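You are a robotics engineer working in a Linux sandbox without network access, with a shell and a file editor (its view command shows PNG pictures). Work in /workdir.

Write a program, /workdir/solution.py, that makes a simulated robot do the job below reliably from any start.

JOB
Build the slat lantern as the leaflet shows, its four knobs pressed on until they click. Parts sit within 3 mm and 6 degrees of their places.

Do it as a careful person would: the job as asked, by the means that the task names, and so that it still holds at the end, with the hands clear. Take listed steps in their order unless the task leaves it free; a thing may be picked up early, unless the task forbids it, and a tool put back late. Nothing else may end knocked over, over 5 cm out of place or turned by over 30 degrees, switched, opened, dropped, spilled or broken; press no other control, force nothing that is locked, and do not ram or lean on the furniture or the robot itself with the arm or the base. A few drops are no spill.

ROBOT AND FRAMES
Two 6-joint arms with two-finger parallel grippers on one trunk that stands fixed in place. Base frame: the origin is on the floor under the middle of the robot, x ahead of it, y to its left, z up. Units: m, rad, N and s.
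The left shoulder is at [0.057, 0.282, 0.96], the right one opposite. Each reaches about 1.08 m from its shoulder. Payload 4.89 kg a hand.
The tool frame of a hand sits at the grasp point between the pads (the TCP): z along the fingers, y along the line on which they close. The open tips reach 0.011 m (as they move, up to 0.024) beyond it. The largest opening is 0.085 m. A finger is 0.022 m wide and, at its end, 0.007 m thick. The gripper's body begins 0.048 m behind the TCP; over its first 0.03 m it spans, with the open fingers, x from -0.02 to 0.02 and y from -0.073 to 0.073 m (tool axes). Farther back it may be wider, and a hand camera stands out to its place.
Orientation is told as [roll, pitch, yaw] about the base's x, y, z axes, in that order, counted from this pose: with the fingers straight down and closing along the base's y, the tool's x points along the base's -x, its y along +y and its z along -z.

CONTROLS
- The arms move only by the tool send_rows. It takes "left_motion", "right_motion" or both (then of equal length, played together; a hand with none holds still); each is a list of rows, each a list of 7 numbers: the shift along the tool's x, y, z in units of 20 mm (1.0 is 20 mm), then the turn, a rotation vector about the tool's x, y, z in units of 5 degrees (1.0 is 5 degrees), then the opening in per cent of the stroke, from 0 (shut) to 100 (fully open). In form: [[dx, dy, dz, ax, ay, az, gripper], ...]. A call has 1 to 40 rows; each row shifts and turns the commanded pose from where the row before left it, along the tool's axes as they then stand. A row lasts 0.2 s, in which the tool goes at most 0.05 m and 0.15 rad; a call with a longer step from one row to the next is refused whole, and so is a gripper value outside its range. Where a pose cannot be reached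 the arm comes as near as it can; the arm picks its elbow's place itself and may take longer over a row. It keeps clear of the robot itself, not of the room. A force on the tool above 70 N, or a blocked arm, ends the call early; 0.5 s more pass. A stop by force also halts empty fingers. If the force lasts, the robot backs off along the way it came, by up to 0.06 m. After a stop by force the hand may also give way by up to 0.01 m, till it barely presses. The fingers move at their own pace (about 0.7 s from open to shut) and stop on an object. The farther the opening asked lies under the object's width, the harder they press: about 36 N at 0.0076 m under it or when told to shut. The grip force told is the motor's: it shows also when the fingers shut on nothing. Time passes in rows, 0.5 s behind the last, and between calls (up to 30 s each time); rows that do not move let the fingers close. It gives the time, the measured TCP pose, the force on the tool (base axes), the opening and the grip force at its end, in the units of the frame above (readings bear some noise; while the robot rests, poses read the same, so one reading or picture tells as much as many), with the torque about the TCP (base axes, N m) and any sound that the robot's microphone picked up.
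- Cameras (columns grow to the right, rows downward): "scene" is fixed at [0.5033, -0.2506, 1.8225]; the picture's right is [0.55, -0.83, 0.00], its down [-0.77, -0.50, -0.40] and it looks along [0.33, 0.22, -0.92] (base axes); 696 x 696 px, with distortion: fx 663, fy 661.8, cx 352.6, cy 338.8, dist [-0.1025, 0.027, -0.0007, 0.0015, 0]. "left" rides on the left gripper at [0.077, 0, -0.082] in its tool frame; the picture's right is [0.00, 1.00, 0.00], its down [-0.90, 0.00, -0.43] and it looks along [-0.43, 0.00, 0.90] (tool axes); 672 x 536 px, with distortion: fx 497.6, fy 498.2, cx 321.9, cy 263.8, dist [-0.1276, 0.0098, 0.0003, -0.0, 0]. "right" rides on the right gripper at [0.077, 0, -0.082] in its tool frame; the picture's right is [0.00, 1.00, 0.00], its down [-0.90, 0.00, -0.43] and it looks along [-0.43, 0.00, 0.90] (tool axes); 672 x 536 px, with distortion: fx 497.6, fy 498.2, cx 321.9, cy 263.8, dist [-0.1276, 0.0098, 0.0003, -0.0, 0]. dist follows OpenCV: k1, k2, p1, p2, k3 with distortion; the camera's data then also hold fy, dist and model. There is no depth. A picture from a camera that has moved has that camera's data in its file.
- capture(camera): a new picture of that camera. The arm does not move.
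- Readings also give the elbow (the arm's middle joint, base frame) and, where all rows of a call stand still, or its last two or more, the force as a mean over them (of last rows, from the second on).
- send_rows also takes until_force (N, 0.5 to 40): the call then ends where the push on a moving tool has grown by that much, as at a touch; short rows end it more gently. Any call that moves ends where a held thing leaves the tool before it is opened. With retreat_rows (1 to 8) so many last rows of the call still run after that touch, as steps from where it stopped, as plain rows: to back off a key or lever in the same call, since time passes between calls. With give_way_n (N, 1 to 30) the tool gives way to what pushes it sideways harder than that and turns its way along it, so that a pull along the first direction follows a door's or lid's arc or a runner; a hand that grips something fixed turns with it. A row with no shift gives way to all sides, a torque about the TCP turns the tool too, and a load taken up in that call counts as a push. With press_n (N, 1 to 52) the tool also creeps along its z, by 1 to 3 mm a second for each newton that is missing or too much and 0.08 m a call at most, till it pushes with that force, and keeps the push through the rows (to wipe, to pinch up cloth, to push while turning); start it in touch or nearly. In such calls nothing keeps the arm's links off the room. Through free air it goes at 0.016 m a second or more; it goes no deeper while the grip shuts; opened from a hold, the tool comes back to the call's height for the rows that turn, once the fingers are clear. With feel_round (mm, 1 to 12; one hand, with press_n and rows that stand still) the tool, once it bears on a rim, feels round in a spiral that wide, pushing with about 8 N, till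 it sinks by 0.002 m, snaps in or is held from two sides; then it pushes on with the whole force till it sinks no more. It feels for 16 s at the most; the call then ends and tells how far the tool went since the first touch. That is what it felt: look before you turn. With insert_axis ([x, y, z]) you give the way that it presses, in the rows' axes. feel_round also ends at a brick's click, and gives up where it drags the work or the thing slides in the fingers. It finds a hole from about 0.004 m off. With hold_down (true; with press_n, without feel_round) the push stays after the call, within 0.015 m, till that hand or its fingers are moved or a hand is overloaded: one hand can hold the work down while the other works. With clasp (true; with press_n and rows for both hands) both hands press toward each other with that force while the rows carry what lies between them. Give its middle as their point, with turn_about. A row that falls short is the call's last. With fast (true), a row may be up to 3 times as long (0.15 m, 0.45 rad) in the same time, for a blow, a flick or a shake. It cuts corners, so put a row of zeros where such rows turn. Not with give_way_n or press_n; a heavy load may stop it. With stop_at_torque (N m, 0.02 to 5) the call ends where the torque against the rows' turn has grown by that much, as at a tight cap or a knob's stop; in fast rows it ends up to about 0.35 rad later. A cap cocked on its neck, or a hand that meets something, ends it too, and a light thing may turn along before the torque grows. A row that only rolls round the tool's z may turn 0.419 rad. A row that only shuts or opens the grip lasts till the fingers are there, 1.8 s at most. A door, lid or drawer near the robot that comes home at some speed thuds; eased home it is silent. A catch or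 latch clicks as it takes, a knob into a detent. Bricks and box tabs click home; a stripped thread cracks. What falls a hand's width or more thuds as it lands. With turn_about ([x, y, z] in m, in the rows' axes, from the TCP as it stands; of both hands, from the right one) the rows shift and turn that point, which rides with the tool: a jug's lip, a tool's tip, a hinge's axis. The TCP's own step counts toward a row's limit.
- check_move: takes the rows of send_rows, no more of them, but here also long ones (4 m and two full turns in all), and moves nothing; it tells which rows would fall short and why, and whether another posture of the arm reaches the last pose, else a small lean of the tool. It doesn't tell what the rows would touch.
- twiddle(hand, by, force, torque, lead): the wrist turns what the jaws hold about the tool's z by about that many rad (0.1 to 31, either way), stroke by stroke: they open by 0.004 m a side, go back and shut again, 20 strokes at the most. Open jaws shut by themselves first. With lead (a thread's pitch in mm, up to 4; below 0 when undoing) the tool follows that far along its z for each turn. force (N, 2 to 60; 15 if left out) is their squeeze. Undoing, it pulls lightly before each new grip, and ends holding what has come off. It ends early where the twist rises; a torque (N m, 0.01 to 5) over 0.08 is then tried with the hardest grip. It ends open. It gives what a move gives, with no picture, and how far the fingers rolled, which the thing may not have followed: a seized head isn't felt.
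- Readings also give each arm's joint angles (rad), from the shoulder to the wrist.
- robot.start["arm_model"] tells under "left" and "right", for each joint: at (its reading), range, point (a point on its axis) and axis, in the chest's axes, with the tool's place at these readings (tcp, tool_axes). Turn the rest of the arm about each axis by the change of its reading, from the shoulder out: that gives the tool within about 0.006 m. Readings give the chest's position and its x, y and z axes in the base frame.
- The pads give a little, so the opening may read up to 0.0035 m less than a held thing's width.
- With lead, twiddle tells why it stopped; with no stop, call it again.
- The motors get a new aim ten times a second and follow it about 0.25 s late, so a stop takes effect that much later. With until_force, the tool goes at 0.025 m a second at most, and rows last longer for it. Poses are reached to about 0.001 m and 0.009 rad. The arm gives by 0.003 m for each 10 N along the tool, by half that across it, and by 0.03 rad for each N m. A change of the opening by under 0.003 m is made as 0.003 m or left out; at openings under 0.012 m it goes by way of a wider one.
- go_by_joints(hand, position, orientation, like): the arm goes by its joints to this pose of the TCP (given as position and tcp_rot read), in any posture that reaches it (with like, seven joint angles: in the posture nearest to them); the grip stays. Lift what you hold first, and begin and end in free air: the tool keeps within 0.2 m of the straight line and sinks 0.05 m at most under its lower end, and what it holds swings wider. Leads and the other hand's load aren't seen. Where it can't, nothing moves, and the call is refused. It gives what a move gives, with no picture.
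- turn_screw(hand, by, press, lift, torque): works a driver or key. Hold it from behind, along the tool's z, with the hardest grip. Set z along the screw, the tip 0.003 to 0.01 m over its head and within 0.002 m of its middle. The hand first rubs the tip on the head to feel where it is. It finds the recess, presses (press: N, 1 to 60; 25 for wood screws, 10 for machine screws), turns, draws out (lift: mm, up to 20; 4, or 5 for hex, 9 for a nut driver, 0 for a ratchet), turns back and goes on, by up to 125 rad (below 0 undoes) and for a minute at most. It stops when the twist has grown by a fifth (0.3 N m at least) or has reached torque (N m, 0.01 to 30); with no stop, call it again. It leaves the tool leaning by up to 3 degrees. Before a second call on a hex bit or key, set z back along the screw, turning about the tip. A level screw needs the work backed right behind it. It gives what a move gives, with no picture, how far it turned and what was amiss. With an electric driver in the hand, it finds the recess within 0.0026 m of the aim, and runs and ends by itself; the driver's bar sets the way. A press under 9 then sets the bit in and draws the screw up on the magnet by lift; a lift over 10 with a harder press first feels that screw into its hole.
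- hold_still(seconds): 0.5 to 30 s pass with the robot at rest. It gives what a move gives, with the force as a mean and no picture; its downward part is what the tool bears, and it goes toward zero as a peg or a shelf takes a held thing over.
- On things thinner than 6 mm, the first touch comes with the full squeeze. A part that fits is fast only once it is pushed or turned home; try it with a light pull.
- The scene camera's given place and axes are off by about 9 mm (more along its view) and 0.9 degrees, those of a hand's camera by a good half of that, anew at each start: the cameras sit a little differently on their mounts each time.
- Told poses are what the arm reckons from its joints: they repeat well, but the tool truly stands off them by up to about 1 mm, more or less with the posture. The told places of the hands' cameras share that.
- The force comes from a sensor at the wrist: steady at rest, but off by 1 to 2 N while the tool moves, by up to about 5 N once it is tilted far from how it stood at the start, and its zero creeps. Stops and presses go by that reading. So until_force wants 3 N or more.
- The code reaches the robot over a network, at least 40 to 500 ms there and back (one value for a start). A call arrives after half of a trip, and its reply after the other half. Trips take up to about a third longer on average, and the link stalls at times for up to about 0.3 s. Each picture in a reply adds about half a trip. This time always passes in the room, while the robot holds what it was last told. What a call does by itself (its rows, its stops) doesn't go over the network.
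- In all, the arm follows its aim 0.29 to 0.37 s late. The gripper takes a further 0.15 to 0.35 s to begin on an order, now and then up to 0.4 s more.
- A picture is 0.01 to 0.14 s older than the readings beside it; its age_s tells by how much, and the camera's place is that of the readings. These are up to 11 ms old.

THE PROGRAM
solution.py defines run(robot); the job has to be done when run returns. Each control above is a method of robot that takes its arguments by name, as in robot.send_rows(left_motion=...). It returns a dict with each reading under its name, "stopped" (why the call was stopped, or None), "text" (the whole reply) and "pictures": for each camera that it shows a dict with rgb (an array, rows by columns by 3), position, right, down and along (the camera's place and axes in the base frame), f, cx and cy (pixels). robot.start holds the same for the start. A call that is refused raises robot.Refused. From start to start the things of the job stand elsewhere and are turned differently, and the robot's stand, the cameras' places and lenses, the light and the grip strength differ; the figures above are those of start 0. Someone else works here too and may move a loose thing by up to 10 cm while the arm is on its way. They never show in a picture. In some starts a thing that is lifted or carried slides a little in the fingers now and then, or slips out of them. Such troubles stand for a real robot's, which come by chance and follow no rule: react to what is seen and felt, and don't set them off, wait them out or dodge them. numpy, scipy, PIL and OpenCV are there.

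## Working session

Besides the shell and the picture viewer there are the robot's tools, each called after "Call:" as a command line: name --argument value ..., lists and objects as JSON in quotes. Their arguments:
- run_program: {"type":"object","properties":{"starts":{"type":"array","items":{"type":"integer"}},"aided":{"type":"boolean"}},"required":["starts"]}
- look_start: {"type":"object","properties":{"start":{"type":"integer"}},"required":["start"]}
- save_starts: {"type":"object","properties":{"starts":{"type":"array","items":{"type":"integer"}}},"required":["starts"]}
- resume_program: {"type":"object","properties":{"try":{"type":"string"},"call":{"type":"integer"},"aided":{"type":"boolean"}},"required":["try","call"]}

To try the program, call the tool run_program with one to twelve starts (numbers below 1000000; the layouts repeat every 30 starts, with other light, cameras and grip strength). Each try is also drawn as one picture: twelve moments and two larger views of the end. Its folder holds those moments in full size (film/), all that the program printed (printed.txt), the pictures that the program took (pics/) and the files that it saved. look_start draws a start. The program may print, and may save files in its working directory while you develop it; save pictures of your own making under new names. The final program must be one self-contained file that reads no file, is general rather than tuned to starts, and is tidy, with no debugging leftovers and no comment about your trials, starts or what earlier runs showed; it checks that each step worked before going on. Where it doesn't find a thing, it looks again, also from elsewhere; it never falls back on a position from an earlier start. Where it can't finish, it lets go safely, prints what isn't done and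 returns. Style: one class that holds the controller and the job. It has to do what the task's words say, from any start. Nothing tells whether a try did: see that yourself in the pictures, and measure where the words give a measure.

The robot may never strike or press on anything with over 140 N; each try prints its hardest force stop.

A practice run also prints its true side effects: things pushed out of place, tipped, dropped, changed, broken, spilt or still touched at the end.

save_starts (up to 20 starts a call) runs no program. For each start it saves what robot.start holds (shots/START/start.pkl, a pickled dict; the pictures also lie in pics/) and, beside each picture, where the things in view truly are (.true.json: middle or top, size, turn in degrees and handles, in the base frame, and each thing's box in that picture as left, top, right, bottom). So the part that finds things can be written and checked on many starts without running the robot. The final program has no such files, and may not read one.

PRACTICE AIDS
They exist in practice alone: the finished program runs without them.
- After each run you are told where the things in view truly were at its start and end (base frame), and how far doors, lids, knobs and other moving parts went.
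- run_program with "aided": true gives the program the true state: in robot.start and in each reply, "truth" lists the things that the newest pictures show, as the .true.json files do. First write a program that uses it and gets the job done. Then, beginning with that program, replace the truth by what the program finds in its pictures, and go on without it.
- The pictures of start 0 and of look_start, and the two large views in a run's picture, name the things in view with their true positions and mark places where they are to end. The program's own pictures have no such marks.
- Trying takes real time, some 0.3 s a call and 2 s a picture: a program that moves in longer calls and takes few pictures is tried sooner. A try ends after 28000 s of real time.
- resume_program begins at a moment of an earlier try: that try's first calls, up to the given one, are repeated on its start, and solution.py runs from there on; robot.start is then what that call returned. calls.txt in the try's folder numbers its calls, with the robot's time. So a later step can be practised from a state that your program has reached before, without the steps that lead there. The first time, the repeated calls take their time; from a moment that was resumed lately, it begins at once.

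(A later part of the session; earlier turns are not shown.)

Call:
run_program --starts '[0,1,2,3,4,5,6,7,8,9,10,11]'

```text
start 0: the program ran to its end; ended at 18 s after 9 calls; force stops 0; side effects: none; picture: runs/007_start0/film.png
truly, at the start (base frame, m): lantern base middle [0.777, -0.062, 0.754], turned -17.0 degrees; candle dish middle [0.785, -0.349, 0.75], turned 149.0 degrees; pillar candle middle [0.839, -0.426, 0.775], turned -113.0 degrees; corner post middle [0.844, -0.207, 0.83], turned -88.0 degrees; corner post middle [0.72, -0.21, 0.83], turned 2.0 degrees; door post middle [0.906, -0.205, 0.83], turned -88.0 degrees; door post middle [0.782, -0.209, 0.83], turned 92.0 degrees; red slat middle [0.799, 0.114, 0.765], turned -87.0 degrees; red slat middle [0.675, 0.108, 0.765], turned -87.0 degrees; red slat middle [0.891, 0.12, 0.765], turned -87.0 degrees; yellow slat middle [0.737, 0.111, 0.765], turned -87.0 degrees; yellow slat middle [0.922, 0.121, 0.765], turned -87.0 degrees; yellow slat middle [0.829, 0.116, 0.765], turned -87.0 degrees; teal slat middle [0.706, 0.109, 0.765], turned -87.0 degrees; teal slat middle [0.86, 0.118, 0.765], turned -87.0 degrees; teal slat middle [0.768, 0.113, 0.765], turned -87.0 degrees
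truly, at the end (base frame, m): lantern base middle [0.777, -0.062, 0.754], turned -17.0 degrees; candle dish middle [0.785, -0.349, 0.75], turned 149.0 degrees; pillar candle middle [0.839, -0.426, 0.775], turned -113.0 degrees; corner post middle [0.844, -0.207, 0.83], turned -88.0 degrees; corner post middle [0.72, -0.21, 0.83], turned 2.0 degrees; door post middle [0.906, -0.205, 0.83], turned -88.0 degrees; door post middle [0.782, -0.209, 0.83], turned 92.0 degrees; red slat middle [0.799, 0.114, 0.765], turned -87.0 degrees; red slat middle [0.675, 0.108, 0.765], turned -87.0 degrees; red slat middle [0.891, 0.12, 0.765], turned -87.0 degrees; yellow slat middle [0.737, 0.111, 0.765], turned -87.0 degrees; yellow slat middle [0.922, 0.121, 0.765], turned -87.0 degrees; yellow slat middle [0.829, 0.116, 0.765], turned -87.0 degrees; teal slat middle [0.706, 0.109, 0.765], turned -87.0 degrees; teal slat middle [0.86, 0.118, 0.765], turned -87.0 degrees; teal slat middle [0.768, 0.113, 0.765], turned -87.0 degrees
17.3 0.5351154804229736 0.529323746 2 vm

start 1: the program ran to its end; ended at 16 s after 9 calls; force stops 0; side effects: none; picture: runs/007_start1/film.png
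truly, at the start (base frame, m): lantern base middle [0.755, 0.034, 0.754], turned -106.0 degrees; candle dish middle [0.694, -0.392, 0.75], turned 61.0 degrees; pillar candle middle [0.827, -0.218, 0.775], turned -71.0 degrees; corner post middle [0.856, -0.105, 0.83], turned -90.0 degrees; corner post middle [0.732, -0.105, 0.83], turned 0.0 degrees; door post middle [0.918, -0.105, 0.83], turned -90.0 degrees; door post middle [0.794, -0.105, 0.83], turned 90.0 degrees; red slat middle [0.86, 0.232, 0.765], turned -87.0 degrees; red slat middle [0.736, 0.227, 0.765], turned -87.0 degrees; red slat middle [0.952, 0.236, 0.765], turned -87.0 degrees; yellow slat middle [0.798, 0.229, 0.765], turned -87.0 degrees; yellow slat middle [0.983, 0.238, 0.765], turned -87.0 degrees; yellow slat middle [0.891, 0.234, 0.765], turned -87.0 degrees; teal slat middle [0.767, 0.228, 0.765], turned -87.0 degrees; teal slat middle [0.922, 0.235, 0.765], turned -87.0 degrees; teal slat middle [0.829, 0.231, 0.765], turned -87.0 degrees
truly, at the end (base frame, m): lantern base middle [0.755, 0.034, 0.754], turned -106.0 degrees; candle dish middle [0.694, -0.392, 0.75], turned 61.0 degrees; pillar candle middle [0.827, -0.218, 0.775], turned -71.0 degrees; corner post middle [0.856, -0.105, 0.83], turned -90.0 degrees; corner post middle [0.732, -0.105, 0.83], turned 0.0 degrees; door post middle [0.918, -0.105, 0.83], turned -90.0 degrees; door post middle [0.794, -0.105, 0.83], turned 90.0 degrees; red slat middle [0.86, 0.232, 0.765], turned -87.0 degrees; red slat middle [0.736, 0.227, 0.765], turned -87.0 degrees; red slat middle [0.952, 0.236, 0.765], turned -87.0 degrees; yellow slat middle [0.798, 0.229, 0.765], turned -87.0 degrees; yellow slat middle [0.983, 0.238,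 0.765], turned -87.0 degrees; yellow slat middle [0.891, 0.234, 0.765], turned -87.0 degrees; teal slat middle [0.767, 0.228, 0.765], turned -87.0 degrees; teal slat middle [0.922, 0.235, 0.765], turned -87.0 degrees; teal slat middle [0.829, 0.231, 0.765], turned -87.0 degrees
15.0 0.4726259708404541 0.489062295 2 vm

start 2: the program ran to its end; ended at 19 s after 9 calls; force stops 0; side effects: none; picture: runs/007_start2/film.png
truly, at the start (base frame, m): lantern base middle [0.893, -0.127, 0.754], turned 44.0 degrees; candle dish middle [0.932, -0.587, 0.75], turned -48.0 degrees; pillar candle middle [0.758, -0.459, 0.775], turned 142.0 degrees; corner post middle [0.856, -0.305, 0.83], turned -90.0 degrees; corner post middle [0.732, -0.305, 0.83], turned 0.0 degrees; door post middle [0.918, -0.305, 0.83], turned -90.0 degrees; door post middle [0.794, -0.305, 0.83], turned 90.0 degrees; red slat middle [0.883, 0.083, 0.765], turned -89.0 degrees; red slat middle [0.759, 0.081, 0.765], turned -89.0 degrees; red slat middle [0.976, 0.085, 0.765], turned -89.0 degrees; yellow slat middle [0.821, 0.082, 0.765], turned -89.0 degrees; yellow slat middle [1.007, 0.085, 0.765], turned -89.0 degrees; yellow slat middle [0.914, 0.084, 0.765], turned -89.0 degrees; teal slat middle [0.79, 0.081, 0.765], turned -89.0 degrees; teal slat middle [0.945, 0.084, 0.765], turned -89.0 degrees; teal slat middle [0.852, 0.082, 0.765], turned -89.0 degrees
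truly, at the end (base frame, m): lantern base middle [0.893, -0.127, 0.754], turned 44.0 degrees; candle dish middle [0.932, -0.587, 0.75], turned -48.0 degrees; pillar candle middle [0.758, -0.459, 0.775], turned 142.0 degrees; corner post middle [0.856, -0.305, 0.83], turned -90.0 degrees; corner post middle [0.732, -0.305, 0.83], turned 0.0 degrees; door post middle [0.918, -0.305, 0.83], turned -90.0 degrees; door post middle [0.794, -0.305, 0.83], turned 90.0 degrees; red slat middle [0.883, 0.083, 0.765], turned -89.0 degrees; red slat middle [0.759, 0.081, 0.765], turned -89.0 degrees; red slat middle [0.976, 0.085, 0.765], turned -89.0 degrees; yellow slat middle [0.821, 0.082, 0.765], turned -89.0 degrees; yellow slat middle [1.007, 0.085, 0.765], turned -89.0 degrees; yellow slat middle [0.914, 0.084, 0.765], turned -89.0 degrees; teal slat middle [0.79, 0.081, 0.765], turned -89.0 degrees; teal slat middle [0.945, 0.084, 0.765], turned -89.0 degrees; teal slat middle [0.852, 0.082, 0.765], turned -89.0 degrees
17.8 0.5392699241638184 0.556573521 2 vm

start 3: the program ran to its end; ended at 15 s after 9 calls; force stops 0; side effects: none; picture: runs/007_start3/film.png
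truly, at the start (base frame, m): lantern base middle [0.928, 0.008, 0.754], turned 93.0 degrees; candle dish middle [0.995, -0.339, 0.75], turned -23.0 degrees; pillar candle middle [0.777, -0.399, 0.775], turned 38.0 degrees; corner post middle [0.85, -0.157, 0.83], turned -84.0 degrees; corner post middle [0.727, -0.17, 0.83], turned 6.0 degrees; door post middle [0.911, -0.15, 0.83], turned -84.0 degrees; door post middle [0.788, -0.163, 0.83], turned 96.0 degrees; red slat middle [0.808, 0.188, 0.765], turned -86.0 degrees; red slat middle [0.684, 0.178, 0.765], turned -86.0 degrees; red slat middle [0.9, 0.195, 0.765], turned -86.0 degrees; yellow slat middle [0.746, 0.183, 0.765], turned -86.0 degrees; yellow slat middle [0.931, 0.197, 0.765], turned -86.0 degrees; yellow slat middle [0.839, 0.19, 0.765], turned -86.0 degrees; teal slat middle [0.715, 0.18, 0.765], turned -86.0 degrees; teal slat middle [0.869, 0.192, 0.765], turned -86.0 degrees; teal slat middle [0.777, 0.185, 0.765], turned -86.0 degrees
truly, at the end (base frame, m): lantern base middle [0.928, 0.008, 0.754], turned 93.0 degrees; candle dish middle [0.995, -0.339, 0.75], turned -23.0 degrees; pillar candle middle [0.777, -0.399, 0.775], turned 38.0 degrees; corner post middle [0.85, -0.157, 0.83], turned -84.0 degrees; corner post middle [0.727, -0.17, 0.83], turned 6.0 degrees; door post middle [0.911, -0.15, 0.83], turned -84.0 degrees; door post middle [0.788, -0.163, 0.83], turned 96.0 degrees; red slat middle [0.808, 0.188, 0.765], turned -86.0 degrees; red slat middle [0.684, 0.178, 0.765], turned -86.0 degrees; red slat middle [0.9, 0.195, 0.765], turned -86.0 degrees; yellow slat middle [0.746, 0.183, 0.765], turned -86.0 degrees; yellow slat middle [0.931, 0.197, 0.765], turned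 -86.0 degrees; yellow slat middle [0.839, 0.19, 0.765], turned -86.0 degrees; teal slat middle [0.715, 0.18, 0.765], turned -86.0 degrees; teal slat middle [0.869, 0.192, 0.765], turned -86.0 degrees; teal slat middle [0.777, 0.185, 0.765], turned -86.0 degrees
14.4 0.5454542636871338 0.5653695249999999 2 vm

start 4: the program ran to its end; ended at 17 s after 9 calls; force stops 0; side effects: none; picture: runs/007_start4/film.png
truly, at the start (base frame, m): lantern base middle [0.82, 0.022, 0.754], turned -89.0 degrees; candle dish middle [0.681, 0.02, 0.75], turned 144.0 degrees; pillar candle middle [0.983, 0.063, 0.775], turned -127.0 degrees; corner post middle [0.877, -0.112, 0.83], turned -86.0 degrees; corner post middle [0.753, -0.122, 0.83], turned 4.0 degrees; door post middle [0.939, -0.107, 0.83], turned -86.0 degrees; door post middle [0.815, -0.117, 0.83], turned 94.0 degrees; red slat middle [0.874, 0.234, 0.765], turned -103.0 degrees; red slat middle [0.753, 0.261, 0.765], turned -103.0 degrees; red slat middle [0.965, 0.214, 0.765], turned -103.0 degrees; yellow slat middle [0.814, 0.248, 0.765], turned -103.0 degrees; yellow slat middle [0.995, 0.207, 0.765], turned -103.0 degrees; yellow slat middle [0.905, 0.227, 0.765], turned -103.0 degrees; teal slat middle [0.784, 0.254, 0.765], turned -103.0 degrees; teal slat middle [0.935, 0.22, 0.765], turned -103.0 degrees; teal slat middle [0.844, 0.241, 0.765], turned -103.0 degrees
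truly, at the end (base frame, m): lantern base middle [0.82, 0.022, 0.754], turned -89.0 degrees; candle dish middle [0.681, 0.02, 0.75], turned 144.0 degrees; pillar candle middle [0.983, 0.063, 0.775], turned -127.0 degrees; corner post middle [0.877, -0.112, 0.83], turned -86.0 degrees; corner post middle [0.753, -0.122, 0.83], turned 4.0 degrees; door post middle [0.939, -0.107, 0.83], turned -86.0 degrees; door post middle [0.815, -0.117, 0.83], turned 94.0 degrees; red slat middle [0.874, 0.234, 0.765], turned -103.0 degrees; red slat middle [0.753, 0.261, 0.765], turned -103.0 degrees; red slat middle [0.965, 0.214, 0.765], turned -103.0 degrees; yellow slat middle [0.814, 0.248, 0.765], turned -103.0 degrees; yellow slat middle [0.995, 0.207, 0.765], turned -103.0 degrees; yellow slat middle [0.905, 0.227, 0.765], turned -103.0 degrees; teal slat middle [0.784, 0.254, 0.765], turned -103.0 degrees; teal slat middle [0.935, 0.22, 0.765], turned -103.0 degrees; teal slat middle [0.844, 0.241, 0.765], turned -103.0 degrees
16.0 0.4651057720184326 0.48355671799999994 2 vm

start 5: the program ran to its end; ended at 14 s after 9 calls; force stops 0; side effects: none; picture: runs/007_start5/film.png
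truly, at the start (base frame, m): lantern base middle [0.863, -0.064, 0.754], turned 17.0 degrees; candle dish middle [0.794, -0.37, 0.75], turned -4.0 degrees; pillar candle middle [0.66, -0.479, 0.775], turned -86.0 degrees; corner post middle [0.846, -0.275, 0.83], turned -101.0 degrees; corner post middle [0.725, -0.251, 0.83], turned -11.0 degrees; door post middle [0.907, -0.287, 0.83], turned -101.0 degrees; door post middle [0.786, -0.263, 0.83], turned 79.0 degrees; red slat middle [0.823, 0.143, 0.765], turned -86.0 degrees; red slat middle [0.699, 0.133, 0.765], turned -86.0 degrees; red slat middle [0.916, 0.15, 0.765], turned -86.0 degrees; yellow slat middle [0.761, 0.138, 0.765], turned -86.0 degrees; yellow slat middle [0.947, 0.153, 0.765], turned -86.0 degrees; yellow slat middle [0.854, 0.145, 0.765], turned -86.0 degrees; teal slat middle [0.73, 0.136, 0.765], turned -86.0 degrees; teal slat middle [0.885, 0.148, 0.765], turned -86.0 degrees; teal slat middle [0.792, 0.141, 0.765], turned -86.0 degrees
truly, at the end (base frame, m): lantern base middle [0.863, -0.064, 0.754], turned 17.0 degrees; candle dish middle [0.794, -0.37, 0.75], turned -4.0 degrees; pillar candle middle [0.66, -0.479, 0.775], turned -86.0 degrees; corner post middle [0.846, -0.275, 0.83], turned -101.0 degrees; corner post middle [0.725, -0.251, 0.83], turned -11.0 degrees; door post middle [0.907, -0.287, 0.83], turned -101.0 degrees; door post middle [0.786, -0.263, 0.83], turned 79.0 degrees; red slat middle [0.823, 0.143, 0.765], turned -86.0 degrees; red slat middle [0.699, 0.133, 0.765], turned -86.0 degrees; red slat middle [0.916, 0.15, 0.765], turned -86.0 degrees; yellow slat middle [0.761, 0.138, 0.765], turned -86.0 degrees; yellow slat middle [0.947, 0.153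, 0.765], turned -86.0 degrees; yellow slat middle [0.854, 0.145, 0.765], turned -86.0 degrees; teal slat middle [0.73, 0.136, 0.765], turned -86.0 degrees; teal slat middle [0.885, 0.148, 0.765], turned -86.0 degrees; teal slat middle [0.792, 0.141, 0.765], turned -86.0 degrees
14.2 0.5437653064727783 0.5593808779999999 2 vm

start 6: the program ran to its end; ended at 15 s after 9 calls; force stops 0; side effects: none; picture: runs/007_start6/film.png
truly, at the start (base frame, m): lantern base middle [0.895, -0.064, 0.754], turned -17.0 degrees; candle dish middle [0.967, -0.311, 0.75], turned 35.0 degrees; pillar candle middle [0.743, -0.096, 0.775], turned 48.0 degrees; corner post middle [0.841, -0.213, 0.83], turned -86.0 degrees; corner post middle [0.717, -0.222, 0.83], turned 4.0 degrees; door post middle [0.903, -0.209, 0.83], turned -86.0 degrees; door post middle [0.779, -0.218, 0.83], turned 94.0 degrees; red slat middle [0.802, 0.143, 0.765], turned -78.0 degrees; red slat middle [0.681, 0.116, 0.765], turned -78.0 degrees; red slat middle [0.893, 0.163, 0.765], turned -78.0 degrees; yellow slat middle [0.742, 0.13, 0.765], turned -78.0 degrees; yellow slat middle [0.924, 0.169, 0.765], turned -78.0 degrees; yellow slat middle [0.833, 0.15, 0.765], turned -78.0 degrees; teal slat middle [0.712, 0.123, 0.765], turned -78.0 degrees; teal slat middle [0.863, 0.156, 0.765], turned -78.0 degrees; teal slat middle [0.772, 0.136, 0.765], turned -78.0 degrees
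truly, at the end (base frame, m): lantern base middle [0.895, -0.064, 0.754], turned -17.0 degrees; candle dish middle [0.967, -0.311, 0.75], turned 35.0 degrees; pillar candle middle [0.743, -0.096, 0.775], turned 48.0 degrees; corner post middle [0.841, -0.213, 0.83], turned -86.0 degrees; corner post middle [0.717, -0.222, 0.83], turned 4.0 degrees; door post middle [0.903, -0.209, 0.83], turned -86.0 degrees; door post middle [0.779, -0.218, 0.83], turned 94.0 degrees; red slat middle [0.802, 0.143, 0.765], turned -78.0 degrees; red slat middle [0.681, 0.116, 0.765], turned -78.0 degrees; red slat middle [0.893, 0.163, 0.765], turned -78.0 degrees; yellow slat middle [0.742, 0.13, 0.765], turned -78.0 degrees; yellow slat middle [0.924, 0.169, 0.765], turned -78.0 degrees; yellow slat middle [0.833, 0.15, 0.765], turned -78.0 degrees; teal slat middle [0.712, 0.123, 0.765], turned -78.0 degrees; teal slat middle [0.863, 0.156, 0.765], turned -78.0 degrees; teal slat middle [0.772, 0.136, 0.765], turned -78.0 degrees
14.5 0.5610089302062988 0.580683252 2 vm

start 7: the program ran to its end; ended at 18 s after 9 calls; force stops 0; side effects: none; picture: runs/007_start7/film.png
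truly, at the start (base frame, m): lantern base middle [0.888, -0.135, 0.754], turned -175.0 degrees; candle dish middle [0.723, -0.388, 0.75], turned -78.0 degrees; pillar candle middle [0.835, -0.563, 0.775], turned -30.0 degrees; corner post middle [0.858, -0.275, 0.83], turned -80.0 degrees; corner post middle [0.736, -0.297, 0.83], turned 10.0 degrees; door post middle [0.919, -0.264, 0.83], turned -80.0 degrees; door post middle [0.797, -0.286, 0.83], turned 100.0 degrees; red slat middle [0.8, 0.048, 0.765], turned -92.0 degrees; red slat middle [0.676, 0.052, 0.765], turned -92.0 degrees; red slat middle [0.893, 0.045, 0.765], turned -92.0 degrees; yellow slat middle [0.738, 0.05, 0.765], turned -92.0 degrees; yellow slat middle [0.924, 0.044, 0.765], turned -92.0 degrees; yellow slat middle [0.831, 0.047, 0.765], turned -92.0 degrees; teal slat middle [0.707, 0.051, 0.765], turned -92.0 degrees; teal slat middle [0.862, 0.046, 0.765], turned -92.0 degrees; teal slat middle [0.769, 0.049, 0.765], turned -92.0 degrees
truly, at the end (base frame, m): lantern base middle [0.888, -0.135, 0.754], turned -175.0 degrees; candle dish middle [0.723, -0.388, 0.75], turned -78.0 degrees; pillar candle middle [0.835, -0.563, 0.775], turned -30.0 degrees; corner post middle [0.858, -0.275, 0.83], turned -80.0 degrees; corner post middle [0.736, -0.297, 0.83], turned 10.0 degrees; door post middle [0.919, -0.264, 0.83], turned -80.0 degrees; door post middle [0.797, -0.286, 0.83], turned 100.0 degrees; red slat middle [0.8, 0.048, 0.765], turned -92.0 degrees; red slat middle [0.676, 0.052, 0.765], turned -92.0 degrees; red slat middle [0.893, 0.045, 0.765], turned -92.0 degrees; yellow slat middle [0.738, 0.05, 0.765], turned -92.0 degrees; yellow slat middle [0.924, 0.044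, 0.765], turned -92.0 degrees; yellow slat middle [0.831, 0.047, 0.765], turned -92.0 degrees; teal slat middle [0.707, 0.051, 0.765], turned -92.0 degrees; teal slat middle [0.862, 0.046, 0.765], turned -92.0 degrees; teal slat middle [0.769, 0.049, 0.765], turned -92.0 degrees
16.9 0.48268675804138184 0.50351028 2 vm

start 8: the program ran to its end; ended at 14 s after 9 calls; force stops 0; side effects: none; picture: runs/007_start8/film.png
truly, at the start (base frame, m): lantern base middle [0.81, 0.088, 0.754], turned 84.0 degrees; candle dish middle [0.998, 0.066, 0.75], turned -98.0 degrees; pillar candle middle [0.651, -0.118, 0.775], turned 171.0 degrees; corner post middle [0.865, -0.097, 0.83], turned -82.0 degrees; corner post middle [0.742, -0.115, 0.83], turned 8.0 degrees; door post middle [0.926, -0.088, 0.83], turned -82.0 degrees; door post middle [0.803, -0.106, 0.83], turned 98.0 degrees; red slat middle [0.788, 0.247, 0.765], turned -89.0 degrees; red slat middle [0.664, 0.245, 0.765], turned -89.0 degrees; red slat middle [0.881, 0.249, 0.765], turned -89.0 degrees; yellow slat middle [0.726, 0.246, 0.765], turned -89.0 degrees; yellow slat middle [0.912, 0.249, 0.765], turned -89.0 degrees; yellow slat middle [0.819, 0.248, 0.765], turned -89.0 degrees; teal slat middle [0.695, 0.246, 0.765], turned -89.0 degrees; teal slat middle [0.85, 0.248, 0.765], turned -89.0 degrees; teal slat middle [0.757, 0.247, 0.765], turned -89.0 degrees
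truly, at the end (base frame, m): lantern base middle [0.81, 0.088, 0.754], turned 84.0 degrees; candle dish middle [0.998, 0.066, 0.75], turned -98.0 degrees; pillar candle middle [0.651, -0.118, 0.775], turned 171.0 degrees; corner post middle [0.865, -0.097, 0.83], turned -82.0 degrees; corner post middle [0.742, -0.115, 0.83], turned 8.0 degrees; door post middle [0.926, -0.088, 0.83], turned -82.0 degrees; door post middle [0.803, -0.106, 0.83], turned 98.0 degrees; red slat middle [0.788, 0.247, 0.765], turned -89.0 degrees; red slat middle [0.664, 0.245, 0.765], turned -89.0 degrees; red slat middle [0.881, 0.249, 0.765], turned -89.0 degrees; yellow slat middle [0.726, 0.246, 0.765], turned -89.0 degrees; yellow slat middle [0.912, 0.249, 0.765], turned -89.0 degrees; yellow slat middle [0.819, 0.248, 0.765], turned -89.0 degrees; teal slat middle [0.695, 0.246, 0.765], turned -89.0 degrees; teal slat middle [0.85, 0.248, 0.765], turned -89.0 degrees; teal slat middle [0.757, 0.247, 0.765], turned -89.0 degrees
14.3 0.5641179084777832 0.5615238220000001 2 vm

start 9: the program ran to its end; ended at 14 s after 9 calls; force stops 0; side effects: none; picture: runs/007_start9/film.png
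truly, at the start (base frame, m): lantern base middle [0.776, -0.038, 0.754], turned 140.0 degrees; candle dish middle [0.752, -0.287, 0.75], turned 88.0 degrees; pillar candle middle [0.984, -0.03, 0.775], turned 145.0 degrees; corner post middle [0.926, -0.193, 0.83], turned -92.0 degrees; corner post middle [0.802, -0.189, 0.83], turned -2.0 degrees; door post middle [0.988, -0.195, 0.83], turned -92.0 degrees; door post middle [0.864, -0.191, 0.83], turned 88.0 degrees; red slat middle [0.823, 0.162, 0.765], turned -92.0 degrees; red slat middle [0.699, 0.166, 0.765], turned -92.0 degrees; red slat middle [0.916, 0.158, 0.765], turned -92.0 degrees; yellow slat middle [0.761, 0.164, 0.765], turned -92.0 degrees; yellow slat middle [0.947, 0.157, 0.765], turned -92.0 degrees; yellow slat middle [0.854, 0.161, 0.765], turned -92.0 degrees; teal slat middle [0.73, 0.165, 0.765], turned -92.0 degrees; teal slat middle [0.885, 0.16, 0.765], turned -92.0 degrees; teal slat middle [0.792, 0.163, 0.765], turned -92.0 degrees
truly, at the end (base frame, m): lantern base middle [0.776, -0.038, 0.754], turned 140.0 degrees; candle dish middle [0.752, -0.287, 0.75], turned 88.0 degrees; pillar candle middle [0.984, -0.03, 0.775], turned 145.0 degrees; corner post middle [0.926, -0.193, 0.83], turned -92.0 degrees; corner post middle [0.802, -0.189, 0.83], turned -2.0 degrees; door post middle [0.988, -0.195, 0.83], turned -92.0 degrees; door post middle [0.864, -0.191, 0.83], turned 88.0 degrees; red slat middle [0.823, 0.162, 0.765], turned -92.0 degrees; red slat middle [0.699, 0.166, 0.765], turned -92.0 degrees; red slat middle [0.916, 0.158, 0.765], turned -92.0 degrees; yellow slat middle [0.761, 0.164, 0.765], turned -92.0 degrees; yellow slat middle [0.947, 0.157,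 0.765], turned -92.0 degrees; yellow slat middle [0.854, 0.161, 0.765], turned -92.0 degrees; teal slat middle [0.73, 0.165, 0.765], turned -92.0 degrees; teal slat middle [0.885, 0.16, 0.765], turned -92.0 degrees; teal slat middle [0.792, 0.163, 0.765], turned -92.0 degrees
13.8 0.7695503234863281 0.8062722790000001 2 vm

start 10: the program ran to its end; ended at 15 s after 9 calls; force stops 0; side effects: none; picture: runs/007_start10/film.png
truly, at the start (base frame, m): lantern base middle [0.776, -0.046, 0.754], turned -118.0 degrees; candle dish middle [0.757, -0.377, 0.75], turned 68.0 degrees; pillar candle middle [0.986, -0.104, 0.775], turned -71.0 degrees; corner post middle [0.81, -0.215, 0.83], turned -90.0 degrees; corner post middle [0.686, -0.215, 0.83], turned 0.0 degrees; door post middle [0.872, -0.216, 0.83], turned -90.0 degrees; door post middle [0.748, -0.215, 0.83], turned 90.0 degrees; red slat middle [0.826, 0.186, 0.765], turned -89.0 degrees; red slat middle [0.702, 0.183, 0.765], turned -89.0 degrees; red slat middle [0.919, 0.188, 0.765], turned -89.0 degrees; yellow slat middle [0.764, 0.184, 0.765], turned -89.0 degrees; yellow slat middle [0.95, 0.188, 0.765], turned -89.0 degrees; yellow slat middle [0.857, 0.186, 0.765], turned -89.0 degrees; teal slat middle [0.733, 0.184, 0.765], turned -89.0 degrees; teal slat middle [0.888, 0.187, 0.765], turned -89.0 degrees; teal slat middle [0.795, 0.185, 0.765], turned -89.0 degrees
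truly, at the end (base frame, m): lantern base middle [0.776, -0.046, 0.754], turned -118.0 degrees; candle dish middle [0.757, -0.377, 0.75], turned 68.0 degrees; pillar candle middle [0.986, -0.104, 0.775], turned -71.0 degrees; corner post middle [0.81, -0.215, 0.83], turned -90.0 degrees; corner post middle [0.686, -0.215, 0.83], turned 0.0 degrees; door post middle [0.872, -0.216, 0.83], turned -90.0 degrees; door post middle [0.748, -0.215, 0.83], turned 90.0 degrees; red slat middle [0.826, 0.186, 0.765], turned -89.0 degrees; red slat middle [0.702, 0.183, 0.765], turned -89.0 degrees; red slat middle [0.919, 0.188, 0.765], turned -89.0 degrees; yellow slat middle [0.764, 0.184, 0.765], turned -89.0 degrees; yellow slat middle [0.95, 0.188, 0.765], turned -89.0 degrees; yellow slat middle [0.857, 0.186, 0.765], turned -89.0 degrees; teal slat middle [0.733, 0.184, 0.765], turned -89.0 degrees; teal slat middle [0.888, 0.187, 0.765], turned -89.0 degrees; teal slat middle [0.795, 0.185, 0.765], turned -89.0 degrees
15.0 0.5214941501617432 0.513578686 2 vm

start 11: the program ran to its end; ended at 14 s after 9 calls; force stops 0; side effects: none; picture: runs/007_start11/film.png
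truly, at the start (base frame, m): lantern base middle [0.775, 0.076, 0.754], turned -175.0 degrees; candle dish middle [0.79, -0.222, 0.75], turned -71.0 degrees; pillar candle middle [0.671, -0.198, 0.775], turned 33.0 degrees; corner post middle [0.89, -0.115, 0.83], turned -84.0 degrees; corner post middle [0.767, -0.127, 0.83], turned 6.0 degrees; door post middle [0.952, -0.109, 0.83], turned -84.0 degrees; door post middle [0.829, -0.121, 0.83], turned 96.0 degrees; red slat middle [0.878, 0.251, 0.765], turned -91.0 degrees; red slat middle [0.754, 0.252, 0.765], turned -91.0 degrees; red slat middle [0.971, 0.249, 0.765], turned -91.0 degrees; yellow slat middle [0.816, 0.251, 0.765], turned -91.0 degrees; yellow slat middle [1.002, 0.249, 0.765], turned -91.0 degrees; yellow slat middle [0.909, 0.25, 0.765], turned -91.0 degrees; teal slat middle [0.785, 0.252, 0.765], turned -91.0 degrees; teal slat middle [0.94, 0.25, 0.765], turned -91.0 degrees; teal slat middle [0.847, 0.251, 0.765], turned -91.0 degrees
truly, at the end (base frame, m): lantern base middle [0.775, 0.076, 0.754], turned -175.0 degrees; candle dish middle [0.79, -0.222, 0.75], turned -71.0 degrees; pillar candle middle [0.671, -0.198, 0.775], turned 33.0 degrees; corner post middle [0.89, -0.115, 0.83], turned -84.0 degrees; corner post middle [0.767, -0.127, 0.83], turned 6.0 degrees; door post middle [0.952, -0.109, 0.83], turned -84.0 degrees; door post middle [0.829, -0.121, 0.83], turned 96.0 degrees; red slat middle [0.878, 0.251, 0.765], turned -91.0 degrees; red slat middle [0.754, 0.252, 0.765], turned -91.0 degrees; red slat middle [0.971, 0.249, 0.765], turned -91.0 degrees; yellow slat middle [0.816, 0.251, 0.765], turned -91.0 degrees; yellow slat middle [1.002, 0.249, 0.765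], turned -91.0 degrees; yellow slat middle [0.909, 0.25, 0.765], turned -91.0 degrees; teal slat middle [0.785, 0.252, 0.765], turned -91.0 degrees; teal slat middle [0.94, 0.25, 0.765], turned -91.0 degrees; teal slat middle [0.847, 0.251, 0.765], turned -91.0 degrees
14.2 0.9002857208251953 0.9152799950000001 2 vm
```

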